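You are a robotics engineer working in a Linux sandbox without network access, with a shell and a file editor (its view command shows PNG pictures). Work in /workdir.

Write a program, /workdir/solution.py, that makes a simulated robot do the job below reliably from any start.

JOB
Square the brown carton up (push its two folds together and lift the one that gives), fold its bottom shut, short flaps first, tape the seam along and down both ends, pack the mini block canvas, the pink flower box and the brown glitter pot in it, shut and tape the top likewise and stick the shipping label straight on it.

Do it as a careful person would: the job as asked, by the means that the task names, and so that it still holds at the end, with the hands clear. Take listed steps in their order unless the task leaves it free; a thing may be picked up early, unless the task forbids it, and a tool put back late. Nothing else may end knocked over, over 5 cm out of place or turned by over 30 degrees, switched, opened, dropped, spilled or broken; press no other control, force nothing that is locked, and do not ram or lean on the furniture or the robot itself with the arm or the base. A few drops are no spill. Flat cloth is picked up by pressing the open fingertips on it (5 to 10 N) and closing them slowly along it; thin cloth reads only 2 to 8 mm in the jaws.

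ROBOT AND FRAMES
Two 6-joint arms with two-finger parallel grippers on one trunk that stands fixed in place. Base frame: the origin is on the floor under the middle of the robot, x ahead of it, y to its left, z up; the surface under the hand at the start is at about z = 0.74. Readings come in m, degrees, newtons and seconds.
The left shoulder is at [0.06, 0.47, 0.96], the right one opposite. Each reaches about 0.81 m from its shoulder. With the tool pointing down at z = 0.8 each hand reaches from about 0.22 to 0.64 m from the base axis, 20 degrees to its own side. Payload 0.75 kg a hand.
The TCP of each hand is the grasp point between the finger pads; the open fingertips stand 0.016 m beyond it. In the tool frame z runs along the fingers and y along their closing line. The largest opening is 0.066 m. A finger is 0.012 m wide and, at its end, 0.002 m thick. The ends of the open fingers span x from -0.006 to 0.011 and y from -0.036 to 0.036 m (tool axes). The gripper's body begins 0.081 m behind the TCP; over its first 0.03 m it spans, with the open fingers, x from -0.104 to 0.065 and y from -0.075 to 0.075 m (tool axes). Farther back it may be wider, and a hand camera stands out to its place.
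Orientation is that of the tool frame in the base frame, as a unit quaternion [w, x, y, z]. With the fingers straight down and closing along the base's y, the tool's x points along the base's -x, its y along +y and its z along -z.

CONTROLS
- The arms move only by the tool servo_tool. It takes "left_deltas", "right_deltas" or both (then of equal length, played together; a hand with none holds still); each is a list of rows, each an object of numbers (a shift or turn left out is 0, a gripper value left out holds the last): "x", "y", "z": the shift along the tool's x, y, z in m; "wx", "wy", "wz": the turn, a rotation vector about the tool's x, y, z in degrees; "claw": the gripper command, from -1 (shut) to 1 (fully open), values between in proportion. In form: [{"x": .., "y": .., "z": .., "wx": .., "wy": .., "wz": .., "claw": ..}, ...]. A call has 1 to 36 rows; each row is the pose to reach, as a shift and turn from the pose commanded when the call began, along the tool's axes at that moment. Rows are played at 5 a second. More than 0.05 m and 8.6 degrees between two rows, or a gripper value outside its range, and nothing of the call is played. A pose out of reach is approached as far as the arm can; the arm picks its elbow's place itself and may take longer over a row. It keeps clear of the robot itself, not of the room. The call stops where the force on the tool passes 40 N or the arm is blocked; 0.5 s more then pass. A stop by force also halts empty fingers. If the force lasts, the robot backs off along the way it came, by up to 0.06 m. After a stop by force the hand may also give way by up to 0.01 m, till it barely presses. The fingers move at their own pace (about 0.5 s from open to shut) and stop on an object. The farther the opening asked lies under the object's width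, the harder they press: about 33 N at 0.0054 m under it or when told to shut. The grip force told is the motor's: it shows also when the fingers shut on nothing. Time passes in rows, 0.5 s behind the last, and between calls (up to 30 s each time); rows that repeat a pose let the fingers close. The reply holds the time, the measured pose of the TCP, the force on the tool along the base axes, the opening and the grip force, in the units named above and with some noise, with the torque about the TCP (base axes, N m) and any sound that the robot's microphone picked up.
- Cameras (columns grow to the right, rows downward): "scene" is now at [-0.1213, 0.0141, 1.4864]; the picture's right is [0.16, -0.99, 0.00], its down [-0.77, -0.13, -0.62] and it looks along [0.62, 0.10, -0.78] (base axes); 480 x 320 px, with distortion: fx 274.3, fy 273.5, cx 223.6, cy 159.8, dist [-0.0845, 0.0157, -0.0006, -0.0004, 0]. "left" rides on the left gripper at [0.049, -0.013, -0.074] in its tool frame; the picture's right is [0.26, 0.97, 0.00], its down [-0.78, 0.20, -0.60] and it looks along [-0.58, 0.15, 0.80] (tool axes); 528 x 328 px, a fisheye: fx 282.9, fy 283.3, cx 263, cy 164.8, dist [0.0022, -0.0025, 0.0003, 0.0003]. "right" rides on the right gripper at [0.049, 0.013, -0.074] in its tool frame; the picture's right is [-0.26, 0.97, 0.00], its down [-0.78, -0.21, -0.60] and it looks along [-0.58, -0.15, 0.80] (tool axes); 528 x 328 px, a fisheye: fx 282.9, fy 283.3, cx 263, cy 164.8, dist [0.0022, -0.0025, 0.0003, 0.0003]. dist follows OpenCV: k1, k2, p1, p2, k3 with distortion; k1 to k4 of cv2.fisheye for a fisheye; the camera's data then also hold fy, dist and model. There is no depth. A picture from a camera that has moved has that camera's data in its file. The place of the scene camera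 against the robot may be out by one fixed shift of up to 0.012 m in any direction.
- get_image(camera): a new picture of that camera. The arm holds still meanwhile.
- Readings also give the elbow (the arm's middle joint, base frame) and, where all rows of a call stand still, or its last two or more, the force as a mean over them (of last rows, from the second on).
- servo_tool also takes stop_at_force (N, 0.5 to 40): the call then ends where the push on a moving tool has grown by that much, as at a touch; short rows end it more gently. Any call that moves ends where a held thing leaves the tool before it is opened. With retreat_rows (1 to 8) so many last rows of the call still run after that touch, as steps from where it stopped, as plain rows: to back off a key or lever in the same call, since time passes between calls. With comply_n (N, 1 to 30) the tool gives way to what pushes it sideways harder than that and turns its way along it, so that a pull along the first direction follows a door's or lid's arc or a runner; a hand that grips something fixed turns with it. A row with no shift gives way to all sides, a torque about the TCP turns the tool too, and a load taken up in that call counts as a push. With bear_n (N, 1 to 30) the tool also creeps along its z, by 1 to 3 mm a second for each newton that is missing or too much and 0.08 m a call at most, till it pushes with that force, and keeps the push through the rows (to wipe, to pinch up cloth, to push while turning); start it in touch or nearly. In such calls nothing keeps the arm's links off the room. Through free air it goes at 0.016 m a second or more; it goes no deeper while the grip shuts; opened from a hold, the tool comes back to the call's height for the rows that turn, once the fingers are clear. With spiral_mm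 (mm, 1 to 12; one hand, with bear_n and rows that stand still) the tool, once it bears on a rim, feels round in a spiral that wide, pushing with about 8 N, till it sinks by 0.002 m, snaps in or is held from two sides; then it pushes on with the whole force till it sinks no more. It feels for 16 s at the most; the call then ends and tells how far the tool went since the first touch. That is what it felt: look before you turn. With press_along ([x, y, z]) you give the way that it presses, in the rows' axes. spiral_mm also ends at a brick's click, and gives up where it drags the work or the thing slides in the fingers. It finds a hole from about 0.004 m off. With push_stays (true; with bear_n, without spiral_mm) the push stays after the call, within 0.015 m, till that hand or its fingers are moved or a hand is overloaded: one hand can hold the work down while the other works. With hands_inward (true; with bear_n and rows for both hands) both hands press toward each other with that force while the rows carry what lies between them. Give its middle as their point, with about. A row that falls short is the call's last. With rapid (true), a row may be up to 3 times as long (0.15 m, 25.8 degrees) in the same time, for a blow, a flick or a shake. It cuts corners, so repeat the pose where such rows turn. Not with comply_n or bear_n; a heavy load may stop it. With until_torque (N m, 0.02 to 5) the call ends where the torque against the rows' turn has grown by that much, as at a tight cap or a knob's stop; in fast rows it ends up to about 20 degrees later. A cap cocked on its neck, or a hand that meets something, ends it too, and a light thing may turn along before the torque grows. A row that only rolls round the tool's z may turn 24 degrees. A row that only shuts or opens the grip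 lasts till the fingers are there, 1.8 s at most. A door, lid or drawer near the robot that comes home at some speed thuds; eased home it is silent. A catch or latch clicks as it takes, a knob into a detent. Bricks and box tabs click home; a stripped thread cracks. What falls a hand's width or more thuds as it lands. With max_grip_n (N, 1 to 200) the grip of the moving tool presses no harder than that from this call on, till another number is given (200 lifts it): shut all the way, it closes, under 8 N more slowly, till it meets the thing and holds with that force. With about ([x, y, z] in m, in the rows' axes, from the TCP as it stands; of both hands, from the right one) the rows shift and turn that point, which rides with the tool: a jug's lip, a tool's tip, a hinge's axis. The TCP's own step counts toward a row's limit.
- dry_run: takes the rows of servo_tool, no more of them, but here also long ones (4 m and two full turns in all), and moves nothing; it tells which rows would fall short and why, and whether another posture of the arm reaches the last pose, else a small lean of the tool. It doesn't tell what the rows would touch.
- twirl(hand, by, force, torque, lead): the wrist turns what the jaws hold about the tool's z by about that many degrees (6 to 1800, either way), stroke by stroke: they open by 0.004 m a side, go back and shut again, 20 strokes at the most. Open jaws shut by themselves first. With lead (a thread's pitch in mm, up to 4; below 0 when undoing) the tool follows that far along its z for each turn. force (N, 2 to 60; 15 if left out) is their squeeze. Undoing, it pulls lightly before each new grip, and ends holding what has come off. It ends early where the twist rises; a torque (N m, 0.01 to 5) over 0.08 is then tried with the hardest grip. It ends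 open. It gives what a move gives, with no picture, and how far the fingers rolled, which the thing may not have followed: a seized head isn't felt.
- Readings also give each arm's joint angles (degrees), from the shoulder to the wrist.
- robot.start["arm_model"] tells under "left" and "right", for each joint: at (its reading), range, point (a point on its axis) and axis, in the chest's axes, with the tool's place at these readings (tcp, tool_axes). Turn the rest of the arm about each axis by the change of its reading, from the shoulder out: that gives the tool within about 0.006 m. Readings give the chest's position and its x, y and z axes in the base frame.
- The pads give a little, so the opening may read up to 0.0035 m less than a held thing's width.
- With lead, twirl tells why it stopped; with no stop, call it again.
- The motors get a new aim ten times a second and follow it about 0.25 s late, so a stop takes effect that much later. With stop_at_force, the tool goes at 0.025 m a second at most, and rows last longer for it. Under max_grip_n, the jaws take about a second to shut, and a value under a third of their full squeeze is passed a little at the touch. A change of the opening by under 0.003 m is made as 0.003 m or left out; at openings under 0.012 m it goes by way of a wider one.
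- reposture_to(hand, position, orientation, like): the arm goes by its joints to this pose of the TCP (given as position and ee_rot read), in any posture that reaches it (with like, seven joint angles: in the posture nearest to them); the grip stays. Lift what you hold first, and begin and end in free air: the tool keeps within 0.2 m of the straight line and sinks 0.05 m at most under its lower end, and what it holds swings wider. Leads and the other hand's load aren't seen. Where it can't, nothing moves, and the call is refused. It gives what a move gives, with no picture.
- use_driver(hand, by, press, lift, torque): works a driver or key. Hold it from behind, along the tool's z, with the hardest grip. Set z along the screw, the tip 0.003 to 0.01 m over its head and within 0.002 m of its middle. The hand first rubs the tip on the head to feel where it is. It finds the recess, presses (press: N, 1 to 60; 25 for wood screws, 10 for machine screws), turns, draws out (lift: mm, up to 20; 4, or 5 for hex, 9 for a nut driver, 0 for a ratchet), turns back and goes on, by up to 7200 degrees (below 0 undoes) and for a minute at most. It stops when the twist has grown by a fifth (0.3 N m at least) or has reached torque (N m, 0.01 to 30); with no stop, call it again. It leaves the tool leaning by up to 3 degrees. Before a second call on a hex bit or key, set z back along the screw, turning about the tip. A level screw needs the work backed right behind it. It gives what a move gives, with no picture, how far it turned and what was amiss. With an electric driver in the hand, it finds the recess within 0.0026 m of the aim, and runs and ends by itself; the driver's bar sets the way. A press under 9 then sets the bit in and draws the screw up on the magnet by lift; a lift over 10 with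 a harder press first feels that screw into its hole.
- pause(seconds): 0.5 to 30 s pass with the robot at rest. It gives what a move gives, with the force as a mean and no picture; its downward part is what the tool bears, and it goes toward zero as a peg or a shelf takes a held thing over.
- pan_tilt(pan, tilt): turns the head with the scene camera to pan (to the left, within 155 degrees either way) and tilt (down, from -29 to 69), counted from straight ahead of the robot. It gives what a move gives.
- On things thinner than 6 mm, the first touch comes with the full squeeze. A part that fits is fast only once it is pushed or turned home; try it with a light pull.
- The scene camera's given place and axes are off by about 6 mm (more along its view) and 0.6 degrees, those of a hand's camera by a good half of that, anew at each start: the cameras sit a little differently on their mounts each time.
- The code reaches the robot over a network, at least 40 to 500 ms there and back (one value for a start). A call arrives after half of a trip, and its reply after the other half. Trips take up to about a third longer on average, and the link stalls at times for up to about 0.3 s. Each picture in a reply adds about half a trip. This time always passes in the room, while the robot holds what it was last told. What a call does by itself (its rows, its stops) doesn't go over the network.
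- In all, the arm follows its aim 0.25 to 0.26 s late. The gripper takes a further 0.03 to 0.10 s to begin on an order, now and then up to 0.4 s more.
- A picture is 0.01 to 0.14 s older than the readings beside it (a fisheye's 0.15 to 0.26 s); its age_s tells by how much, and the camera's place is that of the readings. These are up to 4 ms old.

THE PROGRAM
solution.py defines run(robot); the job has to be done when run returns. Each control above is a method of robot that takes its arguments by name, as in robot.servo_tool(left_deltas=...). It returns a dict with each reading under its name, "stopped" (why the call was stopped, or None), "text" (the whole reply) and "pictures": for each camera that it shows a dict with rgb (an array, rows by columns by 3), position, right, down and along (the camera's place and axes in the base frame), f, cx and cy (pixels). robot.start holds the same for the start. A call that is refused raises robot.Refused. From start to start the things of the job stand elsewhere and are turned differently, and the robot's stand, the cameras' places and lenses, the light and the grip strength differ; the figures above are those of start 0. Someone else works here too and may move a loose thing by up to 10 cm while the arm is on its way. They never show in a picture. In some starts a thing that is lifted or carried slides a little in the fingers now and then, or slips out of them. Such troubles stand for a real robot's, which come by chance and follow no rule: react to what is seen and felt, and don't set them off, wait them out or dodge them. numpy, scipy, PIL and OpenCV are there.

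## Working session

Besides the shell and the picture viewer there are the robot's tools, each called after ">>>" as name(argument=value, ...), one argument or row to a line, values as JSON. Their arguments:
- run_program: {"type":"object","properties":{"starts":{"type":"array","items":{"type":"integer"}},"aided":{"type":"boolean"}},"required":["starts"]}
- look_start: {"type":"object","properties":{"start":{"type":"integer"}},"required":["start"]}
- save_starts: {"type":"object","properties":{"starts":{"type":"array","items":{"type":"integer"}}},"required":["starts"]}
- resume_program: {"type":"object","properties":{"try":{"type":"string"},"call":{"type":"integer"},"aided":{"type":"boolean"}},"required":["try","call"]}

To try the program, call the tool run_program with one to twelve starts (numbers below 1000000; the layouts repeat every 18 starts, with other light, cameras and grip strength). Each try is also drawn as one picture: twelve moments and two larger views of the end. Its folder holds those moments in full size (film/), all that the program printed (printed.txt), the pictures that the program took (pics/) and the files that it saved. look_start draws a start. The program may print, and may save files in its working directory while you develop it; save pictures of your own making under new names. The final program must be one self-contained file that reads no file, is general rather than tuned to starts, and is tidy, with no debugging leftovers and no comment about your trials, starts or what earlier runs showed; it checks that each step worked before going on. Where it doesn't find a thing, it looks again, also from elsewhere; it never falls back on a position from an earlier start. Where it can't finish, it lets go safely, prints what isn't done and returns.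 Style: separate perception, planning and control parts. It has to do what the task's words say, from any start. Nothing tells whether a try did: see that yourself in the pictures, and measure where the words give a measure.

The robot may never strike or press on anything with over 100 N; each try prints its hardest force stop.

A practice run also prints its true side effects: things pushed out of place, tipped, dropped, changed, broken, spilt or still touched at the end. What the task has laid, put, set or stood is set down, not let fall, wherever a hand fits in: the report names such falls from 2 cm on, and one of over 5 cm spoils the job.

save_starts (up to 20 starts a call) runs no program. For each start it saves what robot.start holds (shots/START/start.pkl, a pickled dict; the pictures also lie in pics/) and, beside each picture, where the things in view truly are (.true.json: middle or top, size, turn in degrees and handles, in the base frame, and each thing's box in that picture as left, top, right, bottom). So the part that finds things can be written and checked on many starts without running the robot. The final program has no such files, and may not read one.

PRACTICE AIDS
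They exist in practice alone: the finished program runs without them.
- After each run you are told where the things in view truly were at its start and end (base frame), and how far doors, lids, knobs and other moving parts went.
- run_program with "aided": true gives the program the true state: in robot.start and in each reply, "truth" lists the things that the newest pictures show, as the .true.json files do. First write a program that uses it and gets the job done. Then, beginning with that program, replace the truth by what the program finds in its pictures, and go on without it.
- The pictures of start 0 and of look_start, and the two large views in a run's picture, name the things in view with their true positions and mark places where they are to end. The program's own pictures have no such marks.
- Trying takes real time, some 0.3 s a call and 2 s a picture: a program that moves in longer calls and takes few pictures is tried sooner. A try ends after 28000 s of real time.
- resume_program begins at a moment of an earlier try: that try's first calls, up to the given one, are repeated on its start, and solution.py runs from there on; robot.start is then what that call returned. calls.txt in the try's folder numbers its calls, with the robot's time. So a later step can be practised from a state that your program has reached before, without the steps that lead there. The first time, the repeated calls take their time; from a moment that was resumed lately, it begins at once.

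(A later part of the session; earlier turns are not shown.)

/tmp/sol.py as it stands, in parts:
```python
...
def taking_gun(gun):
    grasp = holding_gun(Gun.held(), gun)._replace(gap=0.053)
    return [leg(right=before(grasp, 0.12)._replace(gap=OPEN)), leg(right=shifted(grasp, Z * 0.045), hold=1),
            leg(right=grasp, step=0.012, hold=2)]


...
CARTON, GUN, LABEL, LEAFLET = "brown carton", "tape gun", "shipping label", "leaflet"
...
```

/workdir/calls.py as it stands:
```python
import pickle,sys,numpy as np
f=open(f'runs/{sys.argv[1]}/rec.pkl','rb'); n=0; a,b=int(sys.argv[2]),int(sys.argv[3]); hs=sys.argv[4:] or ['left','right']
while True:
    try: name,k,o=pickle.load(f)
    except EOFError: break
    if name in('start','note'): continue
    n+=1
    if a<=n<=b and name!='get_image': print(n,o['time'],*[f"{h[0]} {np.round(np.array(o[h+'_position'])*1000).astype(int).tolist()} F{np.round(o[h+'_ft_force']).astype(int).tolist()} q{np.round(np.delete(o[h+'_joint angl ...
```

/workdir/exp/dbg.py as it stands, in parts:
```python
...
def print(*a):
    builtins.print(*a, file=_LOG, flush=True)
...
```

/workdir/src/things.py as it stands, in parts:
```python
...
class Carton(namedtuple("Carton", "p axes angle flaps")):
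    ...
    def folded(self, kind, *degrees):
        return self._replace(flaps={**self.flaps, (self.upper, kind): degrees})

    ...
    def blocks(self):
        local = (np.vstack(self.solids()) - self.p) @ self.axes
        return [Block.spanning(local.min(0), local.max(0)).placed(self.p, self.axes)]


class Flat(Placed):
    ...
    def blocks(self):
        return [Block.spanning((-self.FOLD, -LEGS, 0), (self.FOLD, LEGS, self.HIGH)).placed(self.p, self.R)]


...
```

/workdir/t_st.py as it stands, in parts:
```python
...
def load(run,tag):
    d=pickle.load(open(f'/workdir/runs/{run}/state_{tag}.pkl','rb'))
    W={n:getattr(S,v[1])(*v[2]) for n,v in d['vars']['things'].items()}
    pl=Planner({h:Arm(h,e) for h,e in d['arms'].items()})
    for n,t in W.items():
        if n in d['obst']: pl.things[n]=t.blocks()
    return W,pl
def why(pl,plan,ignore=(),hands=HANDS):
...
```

```bash
cd /workdir && sed -n '393,505p' src/ways.py; sed -n '75,122p' src/ways.py; cat t_st.py
```

```text
CARTON, GUN, LABEL, LEAFLET = "brown carton", "tape gun", "shipping label", "leaflet"
ITEMS = tuple(Item.SIZES)
SQUARING_GOAL, LYING_SPOT = vec(0.40, -0.06, TABLE), vec(0.41, -0.18, TABLE)
# Places for the carton (x, y and yaw), and the plans that the hands have to reach there.
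Site = namedtuple("Site", "places plans")
FOLDING = Site(list(itertools.product((0.385, 0.4), (-0.185, -0.17), (98, 95, 101))), [folding])
TAPING = Site(list(itertools.product((0.382,), (-0.205, -0.192, -0.218), (113, 110, 116))), [folding_long, sealing])
LYING = Site(list(itertools.product((0.42, 0.405), (-0.185, -0.17, -0.155), (94, 90, 98))), [righting])
PACKING = Site(FOLDING.places, [lambda carton, name=name: stowing(carton, Item(ZERO, 0, name)) for name in ITEMS[:2]])
LABELLING = Site(TAPING.places + FOLDING.places, [lambda carton: labelling(label_on(carton))])
OUT_OF_THE_WAY = [(apart((x, y), (0.36, 0.14)), vec(x, y, TABLE), yaw) for x in (0.34, 0.38, 0.42, 0.46)
                  for y in np.arange(0.12, 0.34, 0.04) for yaw in (-20, -60)]
RELAY_ROOM = [Block.spanning((0.28, -0.04, TABLE), (0.40, 0.07, 1.0))]
WORK_ROOM = [Block.spanning((0.25, -0.32, TABLE), (0.55, -0.015, 1.0)),
             Block.spanning((-0.14, -0.10, 0), (0.17, 0.10, 0.2)).placed(vec(0.39, -0.18, TABLE), rot(Z, 112))]


def nearness(blocks, others):
    points = np.vstack([block.points(0.02) for block in blocks])
    return min(other.distance(points).min() for other in others)


def moved(old, new):
    """By how much a thing's place has changed, with a degree counted as a millimetre."""
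    return max(apart(old.p, new.p), abs(wrap(new.yaw - old.yaw)) / 1000)


def leeway(item, swept, hand):
    """How far an item stays off the blocks that the carton sweeps and the points that a hand passes."""
    return min(item.blocks()[0].distance(hand).min() - 0.006, nearness(item.blocks(), swept + WORK_ROOM))


def clearing(planner, flat, items):
    """Where to slide the flat carton before it is squared up; and the room needed for both, as arguments for leeway."""
    def cost_of(goal):
        return 0.2 * (goal is not flat) + moved(flat, goal) + max(0.0, abs(goal.yaw - 90) - 10) / 15

    fixed = planner.blocks(ignore=("table", CARTON) + ITEMS)
    best, top = None, -np.inf
    goals = [Flat(vec(x, y, TABLE), yaw) for x in (0.39, 0.41, 0.43) for y in np.arange(-0.23, -0.1, 0.02) for yaw in (86, 95)]
    for goal in sorted([flat] + goals, key=cost_of):
        cost, by = cost_of(goal), vec(*(goal.p - flat.p)[:2], goal.yaw - flat.yaw)
        if 1 - cost <= top + 0.05:
            break
        swept = [flat.nudged(by * t).blocks()[0] for t in (0.25, 0.5, 0.75, 1)] if by.any() else []
        if swept and any(nearness(swept, [block]) < min(0.012, nearness(flat.blocks(), [block]) - 0.001) for block in fixed):
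            continue
        for spot in (0, 0.03, -0.03):
            plan = squaring(goal, spot, SQUARING_GOAL)
            value = planner.worth(plan, ("table", CARTON) + ITEMS, top + cost) - cost - abs(spot)
            if value > top:
                line = planner.track("left", joined(plan)["left"]).joints[::2]
                room = swept, np.vstack([planner.body("left", q, FOLD_GAPS["left"])[0] for q in line])
                value -= 0.3 * sum(leeway(item, *room) < 0.008 for item in items)
                if value > top:
                    best, top = (goal, room), value
    if best is None:
        raise Trouble("there is no room to square the carton up")
    return best


def suitability(planner, carton, site):
    return min((planner.worth(make(carton), (CARTON,)) for make in site.plans), default=1.0)


def away_from(item):
    """Places for the upright carton that leave room to take an item, the roomiest first."""
    def room(place):
        return nearness(item.blocks(), Carton.resting(vec(*place[:2], 0), place[2], "top").blocks())

    return Site(sorted(itertools.product((0.385, 0.42), (-0.24, -0.225, -0.21), (85, 98, 111)), key=room, reverse=True)[:9], [])


def best_hug(planner, carton, up, site):
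    """How best to set the carton down at a site, with that side up: the worth, and the arguments for hugging."""
    goals = [Carton.resting(vec(x, y, 0), yaw, up, 90, carton.flaps) for x, y, yaw in site.places]
    costs = [k / 50 - min(0.6, suitability(planner, goal, site)) for k, goal in enumerate(goals)]
    options = [(cost - min(costs) + (left + right - 16) / 25, goal, left, right)
               for cost, goal in zip(costs, goals) for left in (6, 14)[:1 + (up == carton.up)] for right in (10, 13, 16)]
    return planner.best(options, lambda *how: hugging(carton, *how), (CARTON,))


def grasp_options(item, turns=(0, 180)):
    turns = np.arange(0, 360, 30) if item.round else turns
    tilts = {0: 0.0, 8: 0.3, -8: 0.3, 16: 0.45, -16: 0.45}
    return [(lean / 150 + cost, turn, lean, tilt) for turn in turns for lean in (10, 22, 35) for tilt, cost in tilts.items()]


def moving(planner, hand, item, places):
    """How best to move an item to one of the places (cost, point, yaw): its worth, the item there and the grasp."""
    def plan(goal, *how):
        return picking(hand, item, *how) + carrying(hand, item, goal, *how)

    others = planner.blocks(ignore=("table", "platform", item.name))
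    grasps = [(cost + 1 - planner.worth(picking(hand, item, *how), (item.name,)), *how) for cost, *how in grasp_options(item)]
    options = []
    for cost, turn, lean, tilt in sorted(grasps)[:4]:
        for extra, p, yaw in places:
            goal = item._replace(p=p, yaw=yaw - turn)
            room = nearness(goal.blocks(), others)
            if room > 0.01:
                options.append((cost + extra + max(0.0, 0.03 - room) * 20, goal, turn, lean, tilt))
    if not options:
        raise Trouble(f"there is no room to put the {item.name}")
    return planner.best(options, plan, (item.name,))


def relays(planner, item):
    """Places where the left hand can leave an item for the right one: their cost, point and yaw."""
    places = [(vec(x, y, TABLE), yaw) for x in (0.335, 0.31, 0.36) for y in (0.015, 0.03, 0.0) for yaw in (15, 0)]
    worth = [planner.worth(picking("right", item._replace(p=p, yaw=yaw), 0, STOWING_LEAN), ITEMS) for p, yaw in places]
    return [(1 - value + k / 100, p, yaw) for k, (value, (p, yaw)) in enumerate(zip(worth, places)) if value > 0]
NEXT_UP = {"back": "bottom", "bottom": "front", "front": "top"}
# How far beyond and above its middle the carton is held when it is set down with that side up.
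GRIPS = {"bottom": (0.035, 0), "front": (0, 0.033), "top": (0.03, 0.04)}


def hugging(carton, goal, left_pitch=6, right_pitch=13):
    """The hands take the carton by its end walls, lift it, and set it down as goal, which may be a quarter turn on.

    At the end their fingers lie side by side, pitched down.
    """
    roll, grip = (0, (0, 0.038)) if goal.up == carton.up else (90, GRIPS[goal.up])
    pitches, turn = {"left": left_pitch, "right": right_pitch}, wrap(goal.yaw - carton.yaw)
    outline = np.vstack(carton.solids()) - carton.p

    def pose(hand, t, lift, off, force=0.0):
        R = rot(Z, turn * t) @ rot(carton.along, roll * t)
        along = R @ carton.along
        centre = at_height(carton.p + (goal.p - carton.p) * t, TABLE + lift - (outline @ R[2]).min())
        back = rot(along, -roll * (1 - t))
        out, down, pitch = along * SIDE[hand], back @ -Z, pitches[hand]
        z, x = down * sin(pitch) - out * cos(pitch), down * cos(pitch) + out * sin(pitch)
        p = centre + back @ (np.cross(along, Z) * grip[0] + Z * grip[1]) + out * (END + off)
        return tip_at(p, np.column_stack([x, np.cross(z, x), z]), OPEN_TIP, OPEN, -out * force)

    held = (-0.004, 7)
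    return [both(lambda hand: pose(hand, 0, 0.03, 0.04)), both(lambda hand: pose(hand, 0, 0, 0.02), hold=1),
            both(lambda hand: [pose(hand, 0, 0, 0), pose(hand, 0, 0, *held)], step=0.006, hold=2),
            both(lambda hand: pose(hand, 0, 0.02, *held), step=0.01),
            both(lambda hand: [pose(hand, t, 0.02, *held) for t in np.linspace(0, 1, 10)], step=0.02, turn=5, hold=1),
            both(lambda hand: pose(hand, 1, 0, *held), step=0.006, hold=2),
            both(lambda hand: [pose(hand, 1, 0, 0), pose(hand, 1, 0, 0.02)], step=0.008),
            both(lambda hand: pose(hand, 1, 0.02, 0.035))]


def righting(carton):
    return hugging(carton, Carton.resting(carton.p - X * 0.03, 97, "top", 90, carton.flaps))


def at_tails(carton, hand, far, high):
    """The hand's camera looks at the end wall on its side."""
    side = SIDE[hand]
    return [leg(**{hand: looking(hand, carton.at(side * (END + far), 0, LID + high), carton.at(side * END, 0, LID - 0.02))})]


def over_opening(carton):
    """The right hand's camera looks down into the open carton."""
    return [leg(right=looking("right", carton.at(-0.07, 0, LEGS + 0.15), carton.at(0.01, 0, -LID)))]

import pickle,os,sys
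os.system('cd /workdir; cat src/base.py src/things.py src/sight.py src/route.py src/ways.py src/bot.py src/job.py > /tmp/sol.py'); sys.path.insert(0,'/tmp')
from sol import *
import sol as S
np.set_printoptions(precision=3,suppress=True,linewidth=200)
def load(run,tag):
    d=pickle.load(open(f'/workdir/runs/{run}/state_{tag}.pkl','rb'))
    W={n:getattr(S,v[1])(*v[2]) for n,v in d['vars']['things'].items()}
    pl=Planner({h:Arm(h,e) for h,e in d['arms'].items()})
    for n,t in W.items():
        if n in d['obst']: pl.things[n]=t.blocks()
    return W,pl
def why(pl,plan,ignore=(),hands=HANDS):
    o=''
    for h,P in joined(plan).items():
        if h not in hands: continue
        t=pl.track(h,P); J=np.array(t.joints); a=pl.arms[h]
        m=np.minimum(J-a.offset-a.LOW,a.HIGH-J+a.offset); i,k=np.unravel_index(m.argmin(),m.shape)
        c={n:[pl.clearance(h,[q],P[0].gap or .02,[m for m in pl.things if m!=n]) for q in J] for n in pl.things if n not in ignore}; n=min(c,key=lambda n:min(c[n]))
        o+=f' | {h[0]} m{t.margin:.0f} j{k}={J[i,k]:.0f}@{i/len(J):.2f} c{min(c[n])*1000:.0f} {n[-6:]}@{np.argmin(c[n])/len(J):.2f}'
    return o
```

```bash
cd /workdir && cat > t_g6.py <<'E'
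from t_st import *
import glob
for d in sorted(glob.glob('runs/12[367]_*')):
    r=d[5:]; o=f'{r} L{int(r[9:])%18}'
    for tag in ('tape','tape2'):
        try: W,pl=load(r,tag)
        except Exception: continue
        c=W[CARTON].folded('long',90,90); pl.things[CARTON]=c.blocks()
        o+=f'  {W[GUN].p[:2]} {W[GUN].yaw:.0f}'+why(pl,taking_gun(W[GUN]),(GUN,'table'))
    print(o)
E
python3 t_g6.py; sed -n '/== square/,/== turn_up_b/p' runs/127_start60/log.txt | cut -c1-130
```

```text
123_start109 L1  [ 0.407 -0.529] 12 | r m21 j2=157@0.00 c30 atform@0.11  [ 0.41  -0.522] 9 | r m17 j2=160@0.00 c30 atform@0.11
123_start113 L5  [ 0.451 -0.485] 16 | r m16 j5=-156@0.89 c51 atform@0.00  [ 0.454 -0.498] 12 | r m14 j5=-158@0.89 c51 atform@0.00
123_start144 L0  [ 0.528 -0.465] -4 | r m28 j2=147@0.00 c64 carton@0.11  [ 0.524 -0.497] -3 | r m27 j2=147@0.00 c98 carton@0.11
123_start177 L15  [ 0.455 -0.514] 10 | r m17 j5=-158@0.89 c51 atform@0.00  [ 0.453 -0.511] 5 | r m21 j2=157@0.00 c49 atform@0.00
123_start24 L6  [ 0.475 -0.395] 4 | r m22 j2=156@0.00 c18 carton@0.67  [ 0.484 -0.48 ] -8 | r m22 j2=155@0.00 c68 carton@0.33
123_start45 L9  [ 0.465 -0.512] 10 | r m23 j5=-155@0.89 c58 atform@0.00  [ 0.467 -0.509] 8 | r m19 j5=-159@0.89 c59 atform@0.00
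126_start46 L10
126_start47 L11  [ 0.418 -0.554] 10 | r m19 j5=-158@0.89 c34 atform@0.11  [ 0.436 -0.561] 15 | r m29 j5=-148@0.89 c42 atform@0.00
126_start48 L12  [ 0.525 -0.546] 24 | r m38 j1=32@0.89 c121 atform@0.00  [ 0.53  -0.545] 21 | r m38 j1=32@0.89 c122 atform@0.00
126_start49 L13  [ 0.416 -0.556] 11 | r m20 j5=-157@0.89 c33 atform@0.11  [ 0.42  -0.558] 10 | r m21 j5=-156@0.89 c34 atform@0.11
126_start50 L14  [ 0.471 -0.487] 16 | r m28 j5=-149@0.89 c67 atform@0.00  [ 0.469 -0.503] 15 | r m28 j5=-149@0.89 c65 atform@0.00
126_start51 L15
126_start52 L16  [ 0.412 -0.525] 24 | r m27 j5=-153@0.89 c37 atform@0.11  [ 0.408 -0.537] 16 | r m21 j5=-159@0.89 c31 atform@0.11
126_start53 L17  [ 0.459 -0.512] 9 | r m18 j5=-158@0.89 c53 atform@0.00  [ 0.453 -0.515] 8 | r m16 j5=-160@0.89 c49 atform@0.00
126_start54 L0  [ 0.529 -0.465] -4 | r m29 j2=147@0.00 c66 carton@0.00  [ 0.538 -0.5  ] -3 | r m16 j2=144@0.00 c101 carton@0.00
126_start55 L1  [ 0.409 -0.532] 13 | r m21 j2=156@0.00 c31 atform@0.11  [ 0.412 -0.529] 10 | r m19 j2=158@0.00 c31 atform@0.11
126_start56 L2  [ 0.537 -0.424] 2 | r m32 j2=145@0.00 c42 carton@0.11
126_start57 L3  [ 0.414 -0.561] 10 | r m17 j5=-158@0.89 c32 atform@0.11  [ 0.412 -0.561] 12 | r m19 j5=-156@0.89 c32 atform@0.11
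127_start58 L4  [ 0.511 -0.604] 11 | r m39 j1=30@0.89 c96 atform@0.00
127_start59 L5  [ 0.449 -0.486] 15 | r m15 j5=-157@0.89 c50 atform@0.00  [ 0.454 -0.495] 10 | r m13 j5=-160@0.89 c50 atform@0.00
127_start60 L6  [ 0.475 -0.396] 4 | r m22 j2=156@0.00 c4 carton@0.44
127_start61 L7  [ 0.467 -0.492] 5 | r m22 j2=156@0.00 c59 atform@0.00  [ 0.466 -0.504] 5 | r m22 j2=156@0.00 c58 atform@0.00
127_start62 L8  [ 0.471 -0.48 ] 7 | r m23 j2=156@0.00 c62 atform@0.00  [ 0.456 -0.51 ] -0 | r m20 j2=159@0.00 c50 atform@0.00
127_start63 L9  [ 0.465 -0.511] 10 | r m22 j5=-155@0.89 c59 atform@0.00  [ 0.466 -0.509] 8 | r m19 j5=-158@0.89 c58 atform@0.00
== square t=83 n=49
   see n=50 carton [ 0.377 -0.081] 91 s0.92
   see n=51 canvas [0.348 0.187] 37 s0.82 err[-2.  2.  0.] -0
   see n=52 er box [0.319 0.303] -69 s0.57 err[-3.  0.  0.] 1
   see n=53 er pot [0.568 0.078] 0 s0.76 err[-4.  3.  0.] 0
   see n=54 canvas [0.348 0.187] 37 s0.82 err[-2.  2.  0.] -0
   see n=57 canvas* [0.349 0.188] 38 s0.78 err[-1.  3.  0.] 1
   see n=67 carton [ 0.377 -0.08 ] 91 s0.92 err[2. 4. 0.] 1
   see n=68 canvas [0.458 0.239] -240 s0.81 err[-2.  1.  0.] 1
   see n=69 er box [0.319 0.303] -68 s0.57 err[-3.  0.  0.] 2
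   see n=70 er pot [0.568 0.078] 0 s0.76 err[-4.  3.  0.] 0
   choose 1.0 [0, array([ 0.4 , -0.06,  0.74])] 0s
   see n=71 carton [ 0.377 -0.08 ] 91 s0.92 err[2. 4. 0.] 1
   see n=74 carton [ 0.377 -0.081] 91 s0.88 err[2. 3. 0.] 1
   lift left 1.1
   lift right 3.2
   sure 0.58  bw=147 lw=33 rw=33
   recognised n=98 back [ 0.401 -0.19 ] 87 a79 err[ 3.  5. -2.] 1 tilt5 bw=102 rw=78
== turn_up_bottom t=165 n=98
```

```bash
cd /workdir && grep -B4 "TROUBLE.*held thing left" runs/115_start31/log.txt runs/115_start45/log.txt runs/126_start55/log.txt | cut -c1-150; python3 calls.py 127_start61 455 473 | cut -c1-150; cat > t_gr.py <<'E'
import pickle,sys,glob,numpy as np
for d in sorted(glob.glob(f'runs/{sys.argv[1]}_*')):
    f=open(d+'/rec.pkl','rb'); n=0; cur={'left':[], 'right':[]}; out=[]
    while True:
        try: name,k,o=pickle.load(f)
        except EOFError: break
        if name in('start','note'): continue
        n+=1
        if name=='get_image': continue
        for h in cur:
            g=o[h+'_finger_gap']*1000; F=o[h+'_finger_force']
            if 40<g<60 and F>3: cur[h].append((n,g,F))
            elif cur[h]:
                if len(cur[h])>1: out.append(f"{h[0]}{cur[h][0][0]} F{cur[h][0][2]:.0f}:"+','.join(f'{g:.1f}' for _,g,F in cur[h][:7]))
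                cur[h]=[]
    print(d[5:]); print('   '+'\n   '.join(' | '.join(out[i:i+2]) for i in range(0,len(out),2)))
E
python3 t_gr.py 127; cat src/bot.py | sed -n '/def grip/,/^$/p'
```

```text
runs/115_start31/log.txt-   see n=413 er pot [0.331 0.014] 0 s0.75 err[-1.  5.  0.] 0
runs/115_start31/log.txt-   choose 0.57 [np.float64(15.0), 12] 0s
runs/115_start31/log.txt-   see n=415 er pot* [0.331 0.012] 0 s0.72 err[-1.  3.  0.] 0
runs/115_start31/log.txt-   !! call 420 STOP stopped in row 5 (right hand): the held thing left the tool; the commanded pose is now the measured one
runs/115_start31/log.txt:TROUBLE n=420 t=794 a hand was stopped (stopped in row 5 (right hand): the held thing left the tool; the commanded pose is no
--
runs/115_start45/log.txt-   lift right 1.3
runs/115_start45/log.txt-   sure -0.86  bw=178
runs/115_start45/log.txt-   !! call 213 STOP stopped in row 6 (right hand): the held thing left the tool; the commanded pose is now the measured one
runs/115_start45/log.txt-   recognised n=216 flat [ 0.382 -0.173] 86 a0 err[ 1. -1.  0.] -0
runs/115_start45/log.txt:TROUBLE n=216 t=333 a hand was stopped (stopped in row 6 (right hand): the held thing left the tool; the commanded pose is no
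--
runs/126_start55/log.txt-   see n=435 carton [ 0.382 -0.181] 99 s0.85 err[-0.  2.  2.] 0 tilt0 bBf=90 bw=92 rBf=90 rw=88
runs/126_start55/log.txt-   see n=436 er pot [0.417 0.201] -20 s0.76 err[1. 0. 0.] 0
runs/126_start55/log.txt-   see n=438 er pot* [0.421 0.202] -20 s0.89 err[5. 1. 0.] 0
runs/126_start55/log.txt-   !! call 443 STOP stopped in row 5 (left hand): the held thing left the tool; the commanded pose is now the measured one
runs/126_start55/log.txt:TROUBLE n=443 t=945 a hand was stopped (stopped in row 5 (left hand): the held thing left the tool; the commanded pose is now
455 911.0 l [339 164 808] F[-6 6 3] q[47 22 112 1 38 -16] g66 r [323 -500 1021] F[8 0 4] q[-8 -31 129 2 61 -11] g66 
456 912.8 l [340 161 774] F[2 -2 4] q[47 27 112 2 32 -18] g66 r [323 -500 1021] F[7 -1 5] q[-8 -31 129 2 61 -11] g66 
457 915.9 l [340 162 774] F[-2 2 4] q[47 27 112 2 32 -18] g51 r [323 -500 1021] F[8 -1 4] q[-8 -31 129 2 61 -11] g66 
458 917.5 l [339 163 821] F[-1 0 -8] q[47 21 111 1 40 -17] g51 r [323 -500 1021] F[7 0 4] q[-8 -31 129 2 61 -11] g66 
459 920.2 l [337 18 822] F[-7 13 0] q[63 42 73 -13 62 66] g51 r [323 -500 1021] F[8 0 4] q[-8 -31 129 2 61 -11] g66 
460 922.2 l [338 17 776] F[1 -3 4] q[63 46 74 -14 56 68] g51 r [323 -500 1021] F[7 0 4] q[-8 -31 129 2 61 -11] g66 
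461 924.0 l [338 17 775] F[0 1 4] q[63 46 74 -14 56 68] g66 r [323 -500 1021] F[8 0 4] q[-8 -31 129 2 61 -11] g66 
462 925.6 l [338 17 846] F[-1 0 -7] q[63 40 72 -13 65 66] g66 r [323 -500 1021] F[7 0 4] q[-8 -31 129 2 61 -11] g66 
463 928.5 l [303 304 998] F[5 -6 3] q[39 -23 127 -8 58 16] g66 r [323 -499 1021] F[7 -2 3] q[-8 -31 129 2 61 -11] g66 
465 933.6 l [303 304 998] F[5 -7 3] q[39 -23 127 -8 58 16] g66 r [283 13 871] F[1 2 5] q[69 35 76 -12 60 56] g66 
467 935.5 l [303 304 998] F[5 -6 4] q[39 -23 127 -8 58 16] g66 r [330 22 811] F[-5 -13 3] q[65 45 69 -12 57 53] g66 
468 937.3 l [303 304 998] F[6 -6 2] q[39 -23 127 -8 58 16] g66 r [329 22 778] F[2 2 4] q[65 48 70 -12 52 53] g66 
469 940.5 l [303 304 998] F[5 -6 3] q[39 -23 127 -8 58 16] g66 r [330 21 776] F[-4 -11 4] q[65 48 70 -12 52 54] g51 
470 942.1 l [303 304 998] F[5 -6 3] q[39 -23 127 -8 58 16] g66 r [329 21 815] F[2 3 -9] q[65 45 69 -12 58 52] g51 
471 944.8 l [303 304 998] F[4 -2 3] q[39 -23 127 -8 57 16] g66 r [330 23 996] F[6 12 5] q[65 37 48 -10 86 47] g37 stopped in row 7 (righ heard: thud
472 947.1 l [303 303 998] F[2 -2 3] q[39 -23 127 -8 57 16] g66 r [327 19 820] F[3 4 2] q[65 44 70 -12 58 53] g0 
473 949.1 l [303 303 998] F[3 -2 3] q[39 -23 127 -8 57 16] g66 r [330 27 797] F[-3 -5 22] q[65 46 70 -12 53 54] g0 
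127_start58
   l57 F5:50.9,50.9,50.9,50.9 | l69 F8:50.9,50.5,50.5,50.5
   l384 F6:50.9,50.9,50.9,50.9 | r396 F6:51.3,50.9,50.9,51.3,51.3,51.3,50.9
   l417 F7:50.9,50.9,50.9,50.9 | r429 F6:50.9,50.9,50.9,50.9,50.9,50.9,50.9
   l449 F8:50.9,50.9,50.9,50.9
127_start59
   l64 F5:51.6,51.6,51.6,51.6 | l76 F7:50.7,50.7,50.7,50.7
   l362 F5:51.9,51.9,51.9,51.9,51.9 | r375 F5:51.6,51.6,51.6,51.6,51.6,51.6,51.6
   l396 F7:51.0,51.0,51.0,51.0 | r408 F6:51.0,51.0,51.0,51.0,51.0,51.0,51.0
   l428 F7:51.0,51.0,51.0,51.0 | r440 F7:51.0,51.0,51.0,51.0,51.0,51.0,51.0
127_start60
   l60 F6:51.0,51.0,51.0,51.0 | l424 F6:50.8,50.7,50.7,50.7
   r436 F6:50.8,50.8,50.8,50.8,50.8,50.8,50.8 | l457 F7:50.8,50.8,50.8,50.8
   r469 F7:50.8,50.8,50.8,50.8,50.8,50.8,50.8 | l489 F6:49.8,49.8,49.6,49.6
   r501 F6:49.8,49.8,49.8,49.8,49.8,49.8,49.8
127_start61
   l59 F6:51.0,51.0,51.0,51.0 | l71 F7:51.4,51.4,51.4,51.6
   l391 F6:51.6,51.6,51.6,51.6,51.8 | r404 F7:51.6,51.4,51.4,51.4,51.4,51.4,51.4
   l425 F7:50.8,50.8,50.8,50.8 | r437 F7:51.0,50.8,50.8,50.8,50.8,50.8,50.8
   l457 F7:50.8,50.8,50.8,50.8 | r469 F7:50.8,50.8
   l490 F7:50.8,50.8,50.8,50.8 | l518 F6:50.4,50.4,50.4,50.4
   l531 F7:49.6,49.6,49.6,49.6 | r543 F6:51.0,51.0,51.0,51.0,51.0,51.0,51.0
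127_start62
   l59 F7:51.5,51.5,51.5,51.5 | l71 F8:50.9,50.9,50.9,50.9
   l526 F7:51.5,51.5,51.5,51.7 | r538 F7:51.7,51.5,51.5,51.5,51.7,51.7,51.7
   l559 F7:50.9,50.9,50.9,50.9 | r571 F7:50.9,50.9,50.9,50.9,50.9,50.9,50.9
   l591 F7:50.8,50.8,50.8,50.8 | r603 F7:49.3,49.3,49.3,49.3,49.3,49.3,49.3
127_start63
   l350 F6:51.7,51.7,51.7,51.7 | r362 F6:52.2,52.0,52.0,52.2,52.0,52.0,52.0
   l383 F7:50.8,50.8,50.8,50.8 | r395 F7:50.8,50.8,50.8,50.8,50.8,50.8,50.8
   l415 F8:51.5,51.5,51.5,51.5 | r427 F7:49.9,49.9,49.9,49.9,49.9,49.9,49.9
    def grip(self, hand, gap, rows=3, force=200):
        return self.play({hand: [(self.posture(hand), gap, self.push[hand])] * rows}, STRAINING, max_grip_n=force)
```

```bash
cd /workdir && cat res.sh res2.sh; cat src/bot.py
```

```text
#!/bin/bash
# res.sh runfolder step devfile : builds solution.py to go on from that step of that run; prints the call number
cd /workdir; python3 - "$1" "$2" <<'P'
import sys,pickle,zlib,base64
raw=open(f'runs/{sys.argv[1]}/state_{sys.argv[2]}.pkl','rb').read(); n=pickle.loads(raw)['n']
open('dev/_state.py','w').write(f'BASE={n}; BLOB={base64.b64encode(zlib.compress(raw))!r}\n'); print('call',n)
P
./mk.sh dev/dbg.py dev/_state.py ${3:-dev/x.py}
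#!/bin/bash
# res2.sh run tag : builds a program that goes on from that step to the end
cd /workdir; python3 - "$2" > dev/_x.py <<'P'
import sys
T='look_round square turn_up_bottom fold_short_flaps fold_long_flaps tape turn_up_top pack_canvas pack_box pack_pot fold_short_flaps2 fold_long_flaps2 tape2 take_label stick_label'.split()
k=T.index(sys.argv[1].replace('open','square'))
print(f'TRIES=2\ndef run(robot):\n    j=start(robot); j.save.__func__.__dict__.update(dict.fromkeys({T[:k]!r},1)); j.do(*ALL[{k}:])')
P
./res.sh $1 $2 dev/_x.py
# ======================================================================================
# Control
# ======================================================================================

# Stops that a move may go on after: words in their reason, and how often.
SPRINGING, STRAINING = ("left the tool", 12), ("passed its limit|blocked", 2)


class Bot:
    """Moves the hands through true poses in the base frame, making up for the give, sag and friction of the joints."""
    GIVE = vec(0.8, 0.29, 0.3, 1.0, 1.3, 5.4)  # degrees for each N m
    SAG = vec(0, 0.156, 0.12, 0.6, 0.45, 0)
    FRICTION = vec(0.17, 0.08, 0.33, 0.15, 0.17, 0.12)  # degrees
    LOADED_FRICTION = vec(0, 0.1, 0, 0, 0, 0)
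    LEAD = 5.8  # degrees that a command may lie beyond its joint, well short of where the arm counts as blocked

    def __init__(self, robot):
        self.robot = robot
        self.now = dict(robot.start)
        self.plain = {hand: Arm(hand) for hand in HANDS}  # the arms as the robot takes them to be
        self.arms = dict(self.plain)
        self.heard = ""
        self.command, self.goal, self.slide, self.push, self.burden = {}, {}, {}, {}, {}
        for hand in HANDS:
            self.bear(hand)
            self.resync(hand)

    def bear(self, hand, weight=0.0, centre=ZERO, contact=ZERO):
        """Tells what the hand holds: its weight, its centre and the point that pushes (tool axes)."""
        self.burden[hand] = weight, centre, contact

    def readings(self, hand):
        """The joint readings, made finer by the reading of the tool's pose."""
        near = vec(*self.now[hand + "_joint angles"])[[0, 1, 3, 4, 5, 6]]
        w, x, y, z = self.now[hand + "_ee_rot"]
        q = self.plain[hand].ik(vec(*self.now[hand + "_position"]), Rotation.from_quat([x, y, z, w]).as_matrix(), near)
        return q if np.abs(q - near).max() < 0.5 else near

    def where(self, hand):
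        return Pose(*self.arms[hand].fk(self.readings(hand) + self.arms[hand].offset))

    def posture(self, hand):
        """The true joint angles that the arm aims at."""
        return self.goal[hand] + self.arms[hand].offset

    def aim(self, hand):
        return Pose(*self.arms[hand].fk(self.posture(hand)), None, self.push[hand])

    def gap(self, hand):
        return self.now[hand + "_finger_gap"]

    def listen(self):
        """What was heard since the last time of asking."""
        heard, self.heard = self.heard, ""
        return heard

    def resync(self, hand):
        """Works out the commanded joint angles from the readings and the load on the motors."""
        arm, q = self.arms[hand], self.readings(hand)
        _, _, points, axes = arm.chain(q)
        load = np.r_[np.cross(axes, points[3] - points)[:3] @ self.now[hand + "_ft_force"],
                     axes[3:] @ self.now[hand + "_ft_torque"]]
        self.command[hand] = q - self.GIVE * load - self.SAG * arm.weight(q)
        self.goal[hand], self.slide[hand], self.push[hand] = q, np.zeros(6), ZERO

    def mind_wrist(self, hand):
        """With its wrist straight the arm may have rolled its forearm otherwise than planned; the way goes on from there."""
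        if abs(self.readings(hand)[3] - self.goal[hand][3]) > 15:
            self.goal[hand] = self.readings(hand)

    def commands(self, hand, rows):
        """For each row: the joint command, its goal, the way that the joints slide and the push."""
        arm, last, slide, out = self.arms[hand], self.goal[hand], self.slide[hand], []
        held, centre, contact = self.burden[hand]
        for q, _, push in rows:
            q = q - arm.offset
            p, R, points, axes = arm.chain(q)
            effort = np.cross(axes, p + R @ contact - points) @ push
            effort *= self.LEAD / max(self.LEAD, np.abs(self.GIVE * effort).max())
            effort += np.cross(axes, p + R @ centre - points) @ Z * held
            weight = arm.weight(q)
            slide, last = np.clip(slide + (q - last) / 0.2, -1, 1), q
            friction = slide * (self.FRICTION + self.LOADED_FRICTION * abs(weight))
            out.append((q - self.SAG * weight + self.GIVE * effort + friction, q, slide, push))
        return out

    def call(self, name, **arguments):
        try:
            reply = getattr(self.robot, name)(**arguments)
        except self.robot.Refused as refusal:
            raise Trouble(f"the robot refused {name}: {refusal}") from refusal
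        self.heard += "".join(line for line in reply["text"].splitlines() if line.startswith("heard"))
        self.now.update(reply)

    def picture(self, camera):
        self.call("get_image", camera=camera)
        return View(self.now["pictures"][camera], self.readings(camera) if camera in HANDS else None)

    @staticmethod
    def delta(origin, pose, gap):
        values = np.r_[origin[1].T @ (pose[0] - origin[0]), np.degrees(rotvec(origin[1].T @ pose[1]))]
        row = dict(zip(("x", "y", "z", "wx", "wy", "wz"), map(float, values)))
        return row if gap is None else dict(row, claw=float(np.clip(2 * gap / OPEN - 1, -1, 1)))

    def play(self, rows, despite=("", 0), **options):
        """rows: for each hand a list of (true joint angles, gap, push). Returns why it stopped, or None."""
        commands = {hand: self.commands(hand, r) for hand, r in rows.items()}
        poses = {hand: [self.plain[hand].fk(c[0]) for c in commands[hand]] for hand in rows}
        total, i, escapes = max(map(len, rows.values())), 0, 0
        while i < total:
            origin = {hand: self.plain[hand].fk(self.command[hand]) for hand in rows}
            deltas, served, j = {hand: [] for hand in rows}, [], i
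            while j < total and len(served) < 30:
                if j > i and any(angle_between(origin[hand][1], poses[hand][j][1]) > 115 for hand in rows):
                    break
                legs = {hand: (poses[hand][j - 1] if j > i else origin[hand], poses[hand][j]) for hand in rows}
                n = max(pieces(a, b, 0.049, 8.4) for a, b in legs.values())
                for hand, (a, b) in legs.items():
                    deltas[hand] += [self.delta(origin[hand], between(a, b, (k + 1) / n), rows[hand][j][1]) for k in range(n)]
                served += [j] * n
                j += 1
            self.call("servo_tool", **{hand + "_deltas": d for hand, d in deltas.items()}, **options)
            why = self.now["stopped"] or ("a row fell short" if "out of reach" in self.now["text"] else None)
            if why:
                self.restart(rows)
                escape = re.search(rf"row (\d+).*({despite[0]})", why)
                if not escape or escapes == despite[1]:
                    return why
                i, escapes = min(served[int(escape[1]) - 1] + 1, total - 1), escapes + 1
                continue
            for hand in rows:
                self.command[hand], self.goal[hand], self.slide[hand], self.push[hand] = commands[hand][j - 1]
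            i = j
        return None

    def restart(self, moving):
        """A stop makes both arms go slack; one that was only pressing on something presses again."""
        pressing = {hand: [(self.posture(hand), None, self.push[hand])] * 3 for hand in HANDS
                    if hand not in moving and self.push[hand].any()}
        for hand in HANDS if self.now["stopped"] else moving:
            self.resync(hand)
        if pressing:
            self.play(pressing)

    def move(self, step=0.027, turn=6.0, hold=0, despite=("", 0), **ways):
        """ways: for each hand a pose or a list of poses, joined by straight lines; the hands keep in step."""
        ways = {hand: [self.aim(hand)] + (way if isinstance(way, list) else [way]) for hand, way in ways.items()}
        rows = {hand: [] for hand in ways}
        last = {hand: self.posture(hand) for hand in ways}
        for k in range(1, max(map(len, ways.values()))):
            n = max(max(pieces(w[k - 1], w[k], step, turn), math.ceil(np.linalg.norm(w[k].push - w[k - 1].push) / 3))
                    for w in ways.values())
            t, dt = 0.0, 1 / n
            while t < 1 - 1e-6:
                u = min(t + dt, 1.0)
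                q = {hand: self.arms[hand].ik(*between(w[k - 1], w[k], u), last[hand]) for hand, w in ways.items()}
                if max(np.abs(q[hand] - last[hand]).max() for hand in ways) > 10 and dt > 0.1 / n:
                    dt /= 2
                    continue
                for hand, w in ways.items():
                    if self.arms[hand].margin(q[hand]) < min(-2, self.arms[hand].margin(last[hand]) - 0.1):
                        raise Trouble(f"the {hand} hand does not reach {np.round(w[k].p, 2)}")
                    rows[hand].append((q[hand], w[k].gap, w[k - 1].push * (1 - u) + w[k].push * u))
                last, t, dt = q, u, min(2 * dt, 1 / n)
        return self.play({hand: r + r[-1:] * hold for hand, r in rows.items()}, despite)

    def shift(self, hand, *offsets, **pace):
        return self.move(**{hand: [shifted(self.aim(hand), by) for by in offsets]}, **pace)

    def grip(self, hand, gap, rows=3, force=200):
        return self.play({hand: [(self.posture(hand), gap, self.push[hand])] * rows}, STRAINING, max_grip_n=force)

    def travel(self, hand, stops, gap, pace=1.0, hold=2):
        """Goes by the joints through the given postures."""
        stops = [self.posture(hand)] + list(stops)
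        rows = []
        for start, end in zip(stops, stops[1:]):
            line = joint_line(start, end)
            poses = [self.arms[hand].fk(q) for q in line]
            cost = [max(0.01, np.linalg.norm(b[0] - a[0]) / 0.04, np.abs(dq).max() / 8, angle_between(a[1], b[1]) / 7.5)
                    for a, b, dq in zip(poses, poses[1:], np.diff(line, axis=0))]
            spent = np.r_[0, np.cumsum(cost)] / pace
            for mark in np.linspace(0, spent[-1], math.ceil(spent[-1]) + 1)[1:]:
                rows.append((vec(*(np.interp(mark, spent, angles) for angles in line.T)), gap, ZERO))
        why = self.play({hand: rows + rows[-1:] * hold})
        miss = self.readings(hand) - self.goal[hand]
        if not why and np.abs(miss).max() < 3:  # in free air a miss shows that the command is not quite the one reckoned
            self.command[hand] = self.command[hand] + 0.3 * miss
        return why

    def swing_to(self, hand, q):
        """Has the robot itself take the arm to a posture, for where rows cannot lead it."""
        read = q - self.arms[hand].offset
        p, R = self.plain[hand].fk(read)
        x, y, z, w = Rotation.from_matrix(R).as_quat()
        self.call("reposture_to", hand=hand, position=p.tolist(), orientation=[w, x, y, z],
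                  like=np.insert(read, 2, 0).tolist())
        self.resync(hand)
```

```bash
cd /workdir && for r in 127_start61 127_start62 126_start50; do grep -n "gun slip\|slipped\|== tape\|pe gun\*" runs/$r/log.txt | cut -c1-110; grep -B3 "slipped" runs/$r/log.txt | cut -c1-130; echo; done
```

```text
67:== tape t=436 n=213
77:   see n=241 pe gun* [ 0.47  -0.491] 6 s0.72 err[-2. -2.  0.] -0
78:   gun slip [-3.  0.  1.] 0 true lean 2 [ 2.  1. -2.]
81:   gun slip [-0.  0.  0.] 0 true lean 2 [-2. -1. -6.]
99:   gun slip [-0.  1.  0.] 8 true lean 1 [-2.  1. -6.]
130:   gun slip [ 5.  0. -1.] 0 true lean 0 [ 8. -7. -0.]
246:== tape2 t=1293 n=634
251:   see n=644 pe gun* [ 0.469 -0.503] 5 s0.72 err[-2. -2.  0.] -1
252:   gun slip [-3.  0.  0.] 0 true lean 2 [ 2.  2. -2.]
255:   gun slip [-0.  0.  0.] 0 true lean 2 [-2. -1. -6.]
273:   gun slip [3. 9. 1.] 3 true lean 6 [-1.  2. -5.]
274:TROUBLE n=678 t=1370 the tape gun has slipped in the hand
275:   gun slip [0. 9. 1.] 3 true lean 6 [ 4.  3. -2.]
283:   see n=705 pe gun* [ 0.472 -0.486] 0 s0.69 err[-1. -2.  0.] -1
284:   gun slip [-3.  0.  0.] 3 true lean 1 [ 3.  1. -3.]
287:   gun slip [1. 0. 0.] 0 true lean 1 [-1. -2. -6.]
305:   gun slip [-2.  1.  3.] 2 true lean 4 [ 0.  2. -5.]
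335:   gun slip [1. 1. 4.] 0 true lean 5 [ 9.  2. -6.]
   TP  box [ 391. -189.  797.] yaw113.0 up[-0.  0.] roller [21.  8. 11.] tilt58 |d|95 btf=90 ftf=90 ltf=96 
   roll [ 0.085  0.012 50.     2.    -6.   ] -> [97. -6.  5.] [ -0. -12.  -1.]   rip, rip
   gun slip [3. 9. 1.] 3 true lean 6 [-1.  2. -5.]
TROUBLE n=678 t=1370 the tape gun has slipped in the hand

87:== tape t=424 n=245
92:   see n=255 pe gun* [ 0.464 -0.481] 6 s0.61 err[-14.  -6.   0.] -1
93:   gun slip [1. 0. 1.] 0 true lean 1 [ 9.  5. -1.]
96:   gun slip [ 4.  0. -0.] 0 true lean 3 [ -3. -10.  -4.]
114:   gun slip [-6. 10.  4.] 1 true lean 3 [-1. -6.  1.]
115:TROUBLE n=289 t=487 the tape gun has slipped in the hand
116:   gun slip [ 8. -1.  1.] 1 true lean -0 [13.  5.  1.]
124:   see n=315 pe gun* [ 0.453 -0.504] 4 s0.61 err[-15.  -6.   0.] -1
125:   gun slip [ 4. -0.  0.] 1 true lean 0 [11.  5. -0.]
128:   gun slip [ 6.  0. -1.] 0 true lean 2 [ -0. -10.  -2.]
148:   gun slip [ 1. 10.  1.] -3 true lean 4 [ 0. -4.  3.]
149:TROUBLE n=351 t=584 the tape gun has slipped in the hand
150:   gun slip [10.  0.  2.] -3 true lean 1 [15.  6.  2.]
158:   see n=377 pe gun* [ 0.452 -0.505] 6 s0.61 err[-14.  -6.   0.] -0
159:   gun slip [0. 0. 0.] -3 true lean 1 [ 8.  5. -2.]
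162:   gun slip [2. 1. 0.] 0 true lean 3 [ -4. -10.  -4.]
180:   gun slip [1. 1. 3.] 6 true lean 3 [-3. -6.  0.]
211:   gun slip [15. -0.  1.] 0 true lean -2 [17. -3.  2.]
297:== tape2 t=1199 n=693
302:   see n=703 pe gun* [ 0.449 -0.51 ] -0 s0.60 err[-14.  -5.   0.] -0
303:   gun slip [ 3. -0.  1.] 0 true lean 0 [11.  6. -2.]
306:   gun slip [6. 0. 0.] 0 true lean 3 [-0. -9. -4.]
324:   gun slip [7. 0. 1.] -4 true lean 4 [ 2. -5.  1.]
355:   gun slip [10. -0. -0.] 0 true lean -0 [16.  4.  1.]
   TP  box [ 406. -187.  876.] yaw112.8 up[0. 0.] roller [26. -0. 10.] tilt59 |d|95  
   roll [ 0.085  0.012 50.     2.    -6.   ] -> [95. -2.  7.] [ -1. -10.  -1.]   rip, rip
   gun slip [-6. 10.  4.] 1 true lean 3 [-1. -6.  1.]
TROUBLE n=289 t=487 the tape gun has slipped in the hand
--
   TP  box [ 407. -187.  876.] yaw112.8 up[0. 0.] roller [16.  9. 10.] tilt56 |d|95  
   roll [ 0.085  0.012 50.     2.    -6.   ] -> [97.  1.  2.] [ -2. -14.  -4.]   rip, rip
   gun slip [ 1. 10.  1.] -3 true lean 4 [ 0. -4.  3.]
TROUBLE n=351 t=584 the tape gun has slipped in the hand

86:== tape t=467 n=233
91:   see n=243 pe gun* [ 0.47  -0.486] 17 s0.64 err[1. 0. 0.] 0
92:   gun slip [-2. -0.  1.] 0 true lean 1 [-5.  0. -0.]
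95:   gun slip [-2.  0. -0.] 0 true lean 2 [-5. -3. -2.]
113:   gun slip [-7.  1.  2.] 5 true lean 2 [-4. -0. -3.]
144:   gun slip [-2.  1.  2.] 0 true lean 2 [-5.  1. -1.]
230:== tape2 t=1119 n=558
235:   see n=568 pe gun* [ 0.468 -0.502] 15 s0.68 err[ 1. -0.  0.] 0
236:   gun slip [-2. -0.  1.] 0 true lean 1 [-5.  1. -1.]
239:   gun slip [-2. -0.  1.] 0 true lean 1 [-4. -4. -2.]
258:   gun slip [-6.  9.  2.] 5 true lean 5 [-3. -0. -2.]
259:TROUBLE n=603 t=1195 the tape gun has slipped in the hand
260:   gun slip [-2.  8.  1.] 5 true lean 7 [-3.  2. -2.]
268:   see n=629 pe gun* [ 0.47  -0.486] 14 s0.65 err[ 1. -0.  0.] 0
269:   gun slip [-3. -0.  1.] 5 true lean 0 [-6.  1. -1.]
272:   gun slip [2. 0. 0.] 0 true lean 3 [-1. -2. -4.]
291:   gun slip [3. 9. 2.] 1 true lean 5 [ 1. -1. -5.]
292:TROUBLE n=664 t=1307 the tape gun has slipped in the hand
293:   gun slip [0. 9. 2.] 1 true lean 8 [ 1.  2. -8.]
301:   see n=686 pe gun* [ 0.461 -0.494] 31 s0.65 err[ 0. -0.  0.] -0
302:   gun slip [-2.  1.  2.] 1 true lean 3 [-4.  1. -2.]
305:   gun slip [-1.  1.  1.] 0 true lean 2 [-4. -3. -3.]
323:   gun slip [-2.  2.  3.] 3 true lean 4 [-3.  1. -4.]
353:   gun slip [1. 2. 5.] 0 true lean 6 [ 2.  2. -8.]
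   TP  box [ 387. -202.  797.] yaw112.6 up[-0. -0.] roller [25. 10. 10.] tilt59 |d|95 btf=90 ftf=90 ltf=95 
   roll [ 0.085  0.012 50.     2.    -6.   ] -> [94. -6.  7.] [ -1. -11.   1.]   rip, rip
   gun slip [-6.  9.  2.] 5 true lean 5 [-3. -0. -2.]
TROUBLE n=603 t=1195 the tape gun has slipped in the hand
--
   TP  box [ 387. -202.  797.] yaw112.6 up[-0. -0.] roller [27. 15. 10.] tilt60 |d|95 btf=90 ftf=90 ltf=95 
   roll [ 0.085  0.012 50.     2.    -6.   ] -> [93. -1.  6.] [ -1. -11.   0.]  
   gun slip [3. 9. 2.] 1 true lean 5 [ 1. -1. -5.]
TROUBLE n=664 t=1307 the tape gun has slipped in the hand
```

```bash
cd /workdir && cat t_c5.py | head -30; ls runs/*/rec.pkl | tr '\n' ' ' | cut -c1-1500
```

```text
from t_cal2 import *
def scene_at(run,N,tag='square'):
    d=pickle.load(open(f'/workdir/runs/{run}/state_{tag}.pkl','rb')); W,pl=load(run,tag)
    for n,name,k,o in recs(run):
        if name=='start': r=R0(); r.start=o; b=Bot(r); b.arms.update(pl.arms)
        b.now.update(o)
        if n==N: return Shot(View(o['pictures']['scene'],None).moved(d['vars']['head']),d['vars']['table']['scene'],[pl.body(h,b.readings(h)+b.arms[h].offset,b.gap(h)) for h in HANDS])
if __name__=='__main__':
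    ims=[]
    for run,N,f in(('115_start24',54,Flat(vec(.378,-.08,TABLE),90.5)),('115_start45',165,Flat(vec(.382,-.262,TABLE),90))):
        sh=scene_at(run,N); g,sc=locate(sh,f,.12,24); print(g,sc,favours(sh,g,f))
        im=draw(sh,sh.view,g.solids()); im=draw(sh,sh.view,f.solids(),im,(0,255,0))
        ims.append(cv2.resize(im[140:280,120:400],None,fx=2.6,fy=2.6))
    cv2.imwrite('v/a.png',np.hstack(ims)[...,::-1])
runs/006_start0/rec.pkl runs/006_start9/rec.pkl runs/007_start0/rec.pkl runs/007_start9/rec.pkl runs/008_start9/rec.pkl runs/009_start9/rec.pkl runs/010_start9/rec.pkl runs/011_start9/rec.pkl runs/012_start9/rec.pkl runs/013_start9/rec.pkl runs/014_start9/rec.pkl runs/015_start9/rec.pkl runs/016_start9/rec.pkl runs/017_start4/rec.pkl runs/017_start9/rec.pkl runs/018_start9/rec.pkl runs/019_start9/rec.pkl runs/020_start9/rec.pkl runs/021_start9/rec.pkl runs/022_start9/rec.pkl runs/023_start9/rec.pkl runs/024_start9/rec.pkl runs/025_start9/rec.pkl runs/026_start9/rec.pkl runs/027_start9/rec.pkl runs/028_start9/rec.pkl runs/029_start9/rec.pkl runs/030_start9/rec.pkl runs/031_start9/rec.pkl runs/032_start9/rec.pkl runs/033_start9/rec.pkl runs/034_start9/rec.pkl runs/035_start9/rec.pkl runs/036_start9/rec.pkl runs/037_start9/rec.pkl runs/038_start9/rec.pkl runs/039_start9/rec.pkl runs/040_start9/rec.pkl runs/041_start9/rec.pkl runs/042_start9/rec.pkl runs/043_start9/rec.pkl runs/044_start9/rec.pkl runs/045_start9/rec.pkl runs/046_start9/rec.pkl runs/047_start9/rec.pkl runs/048_start9/rec.pkl runs/049_start9/rec.pkl runs/050_start9/rec.pkl runs/051_start9/rec.pkl runs/052_start9/rec.pkl runs/053_start9/rec.pkl runs/054_start9/rec.pkl runs/055_start9/rec.pkl runs/056_start9/rec.pkl runs/057_start9/rec.pkl runs/058_start9/rec.pkl runs/059_start9/rec.pkl runs/060_start9/rec.pkl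 runs/061_start9/rec.pkl runs/062_start9/rec.pkl runs/063_start9/rec.pkl runs/064_start9/rec.pkl runs/065_sta
```

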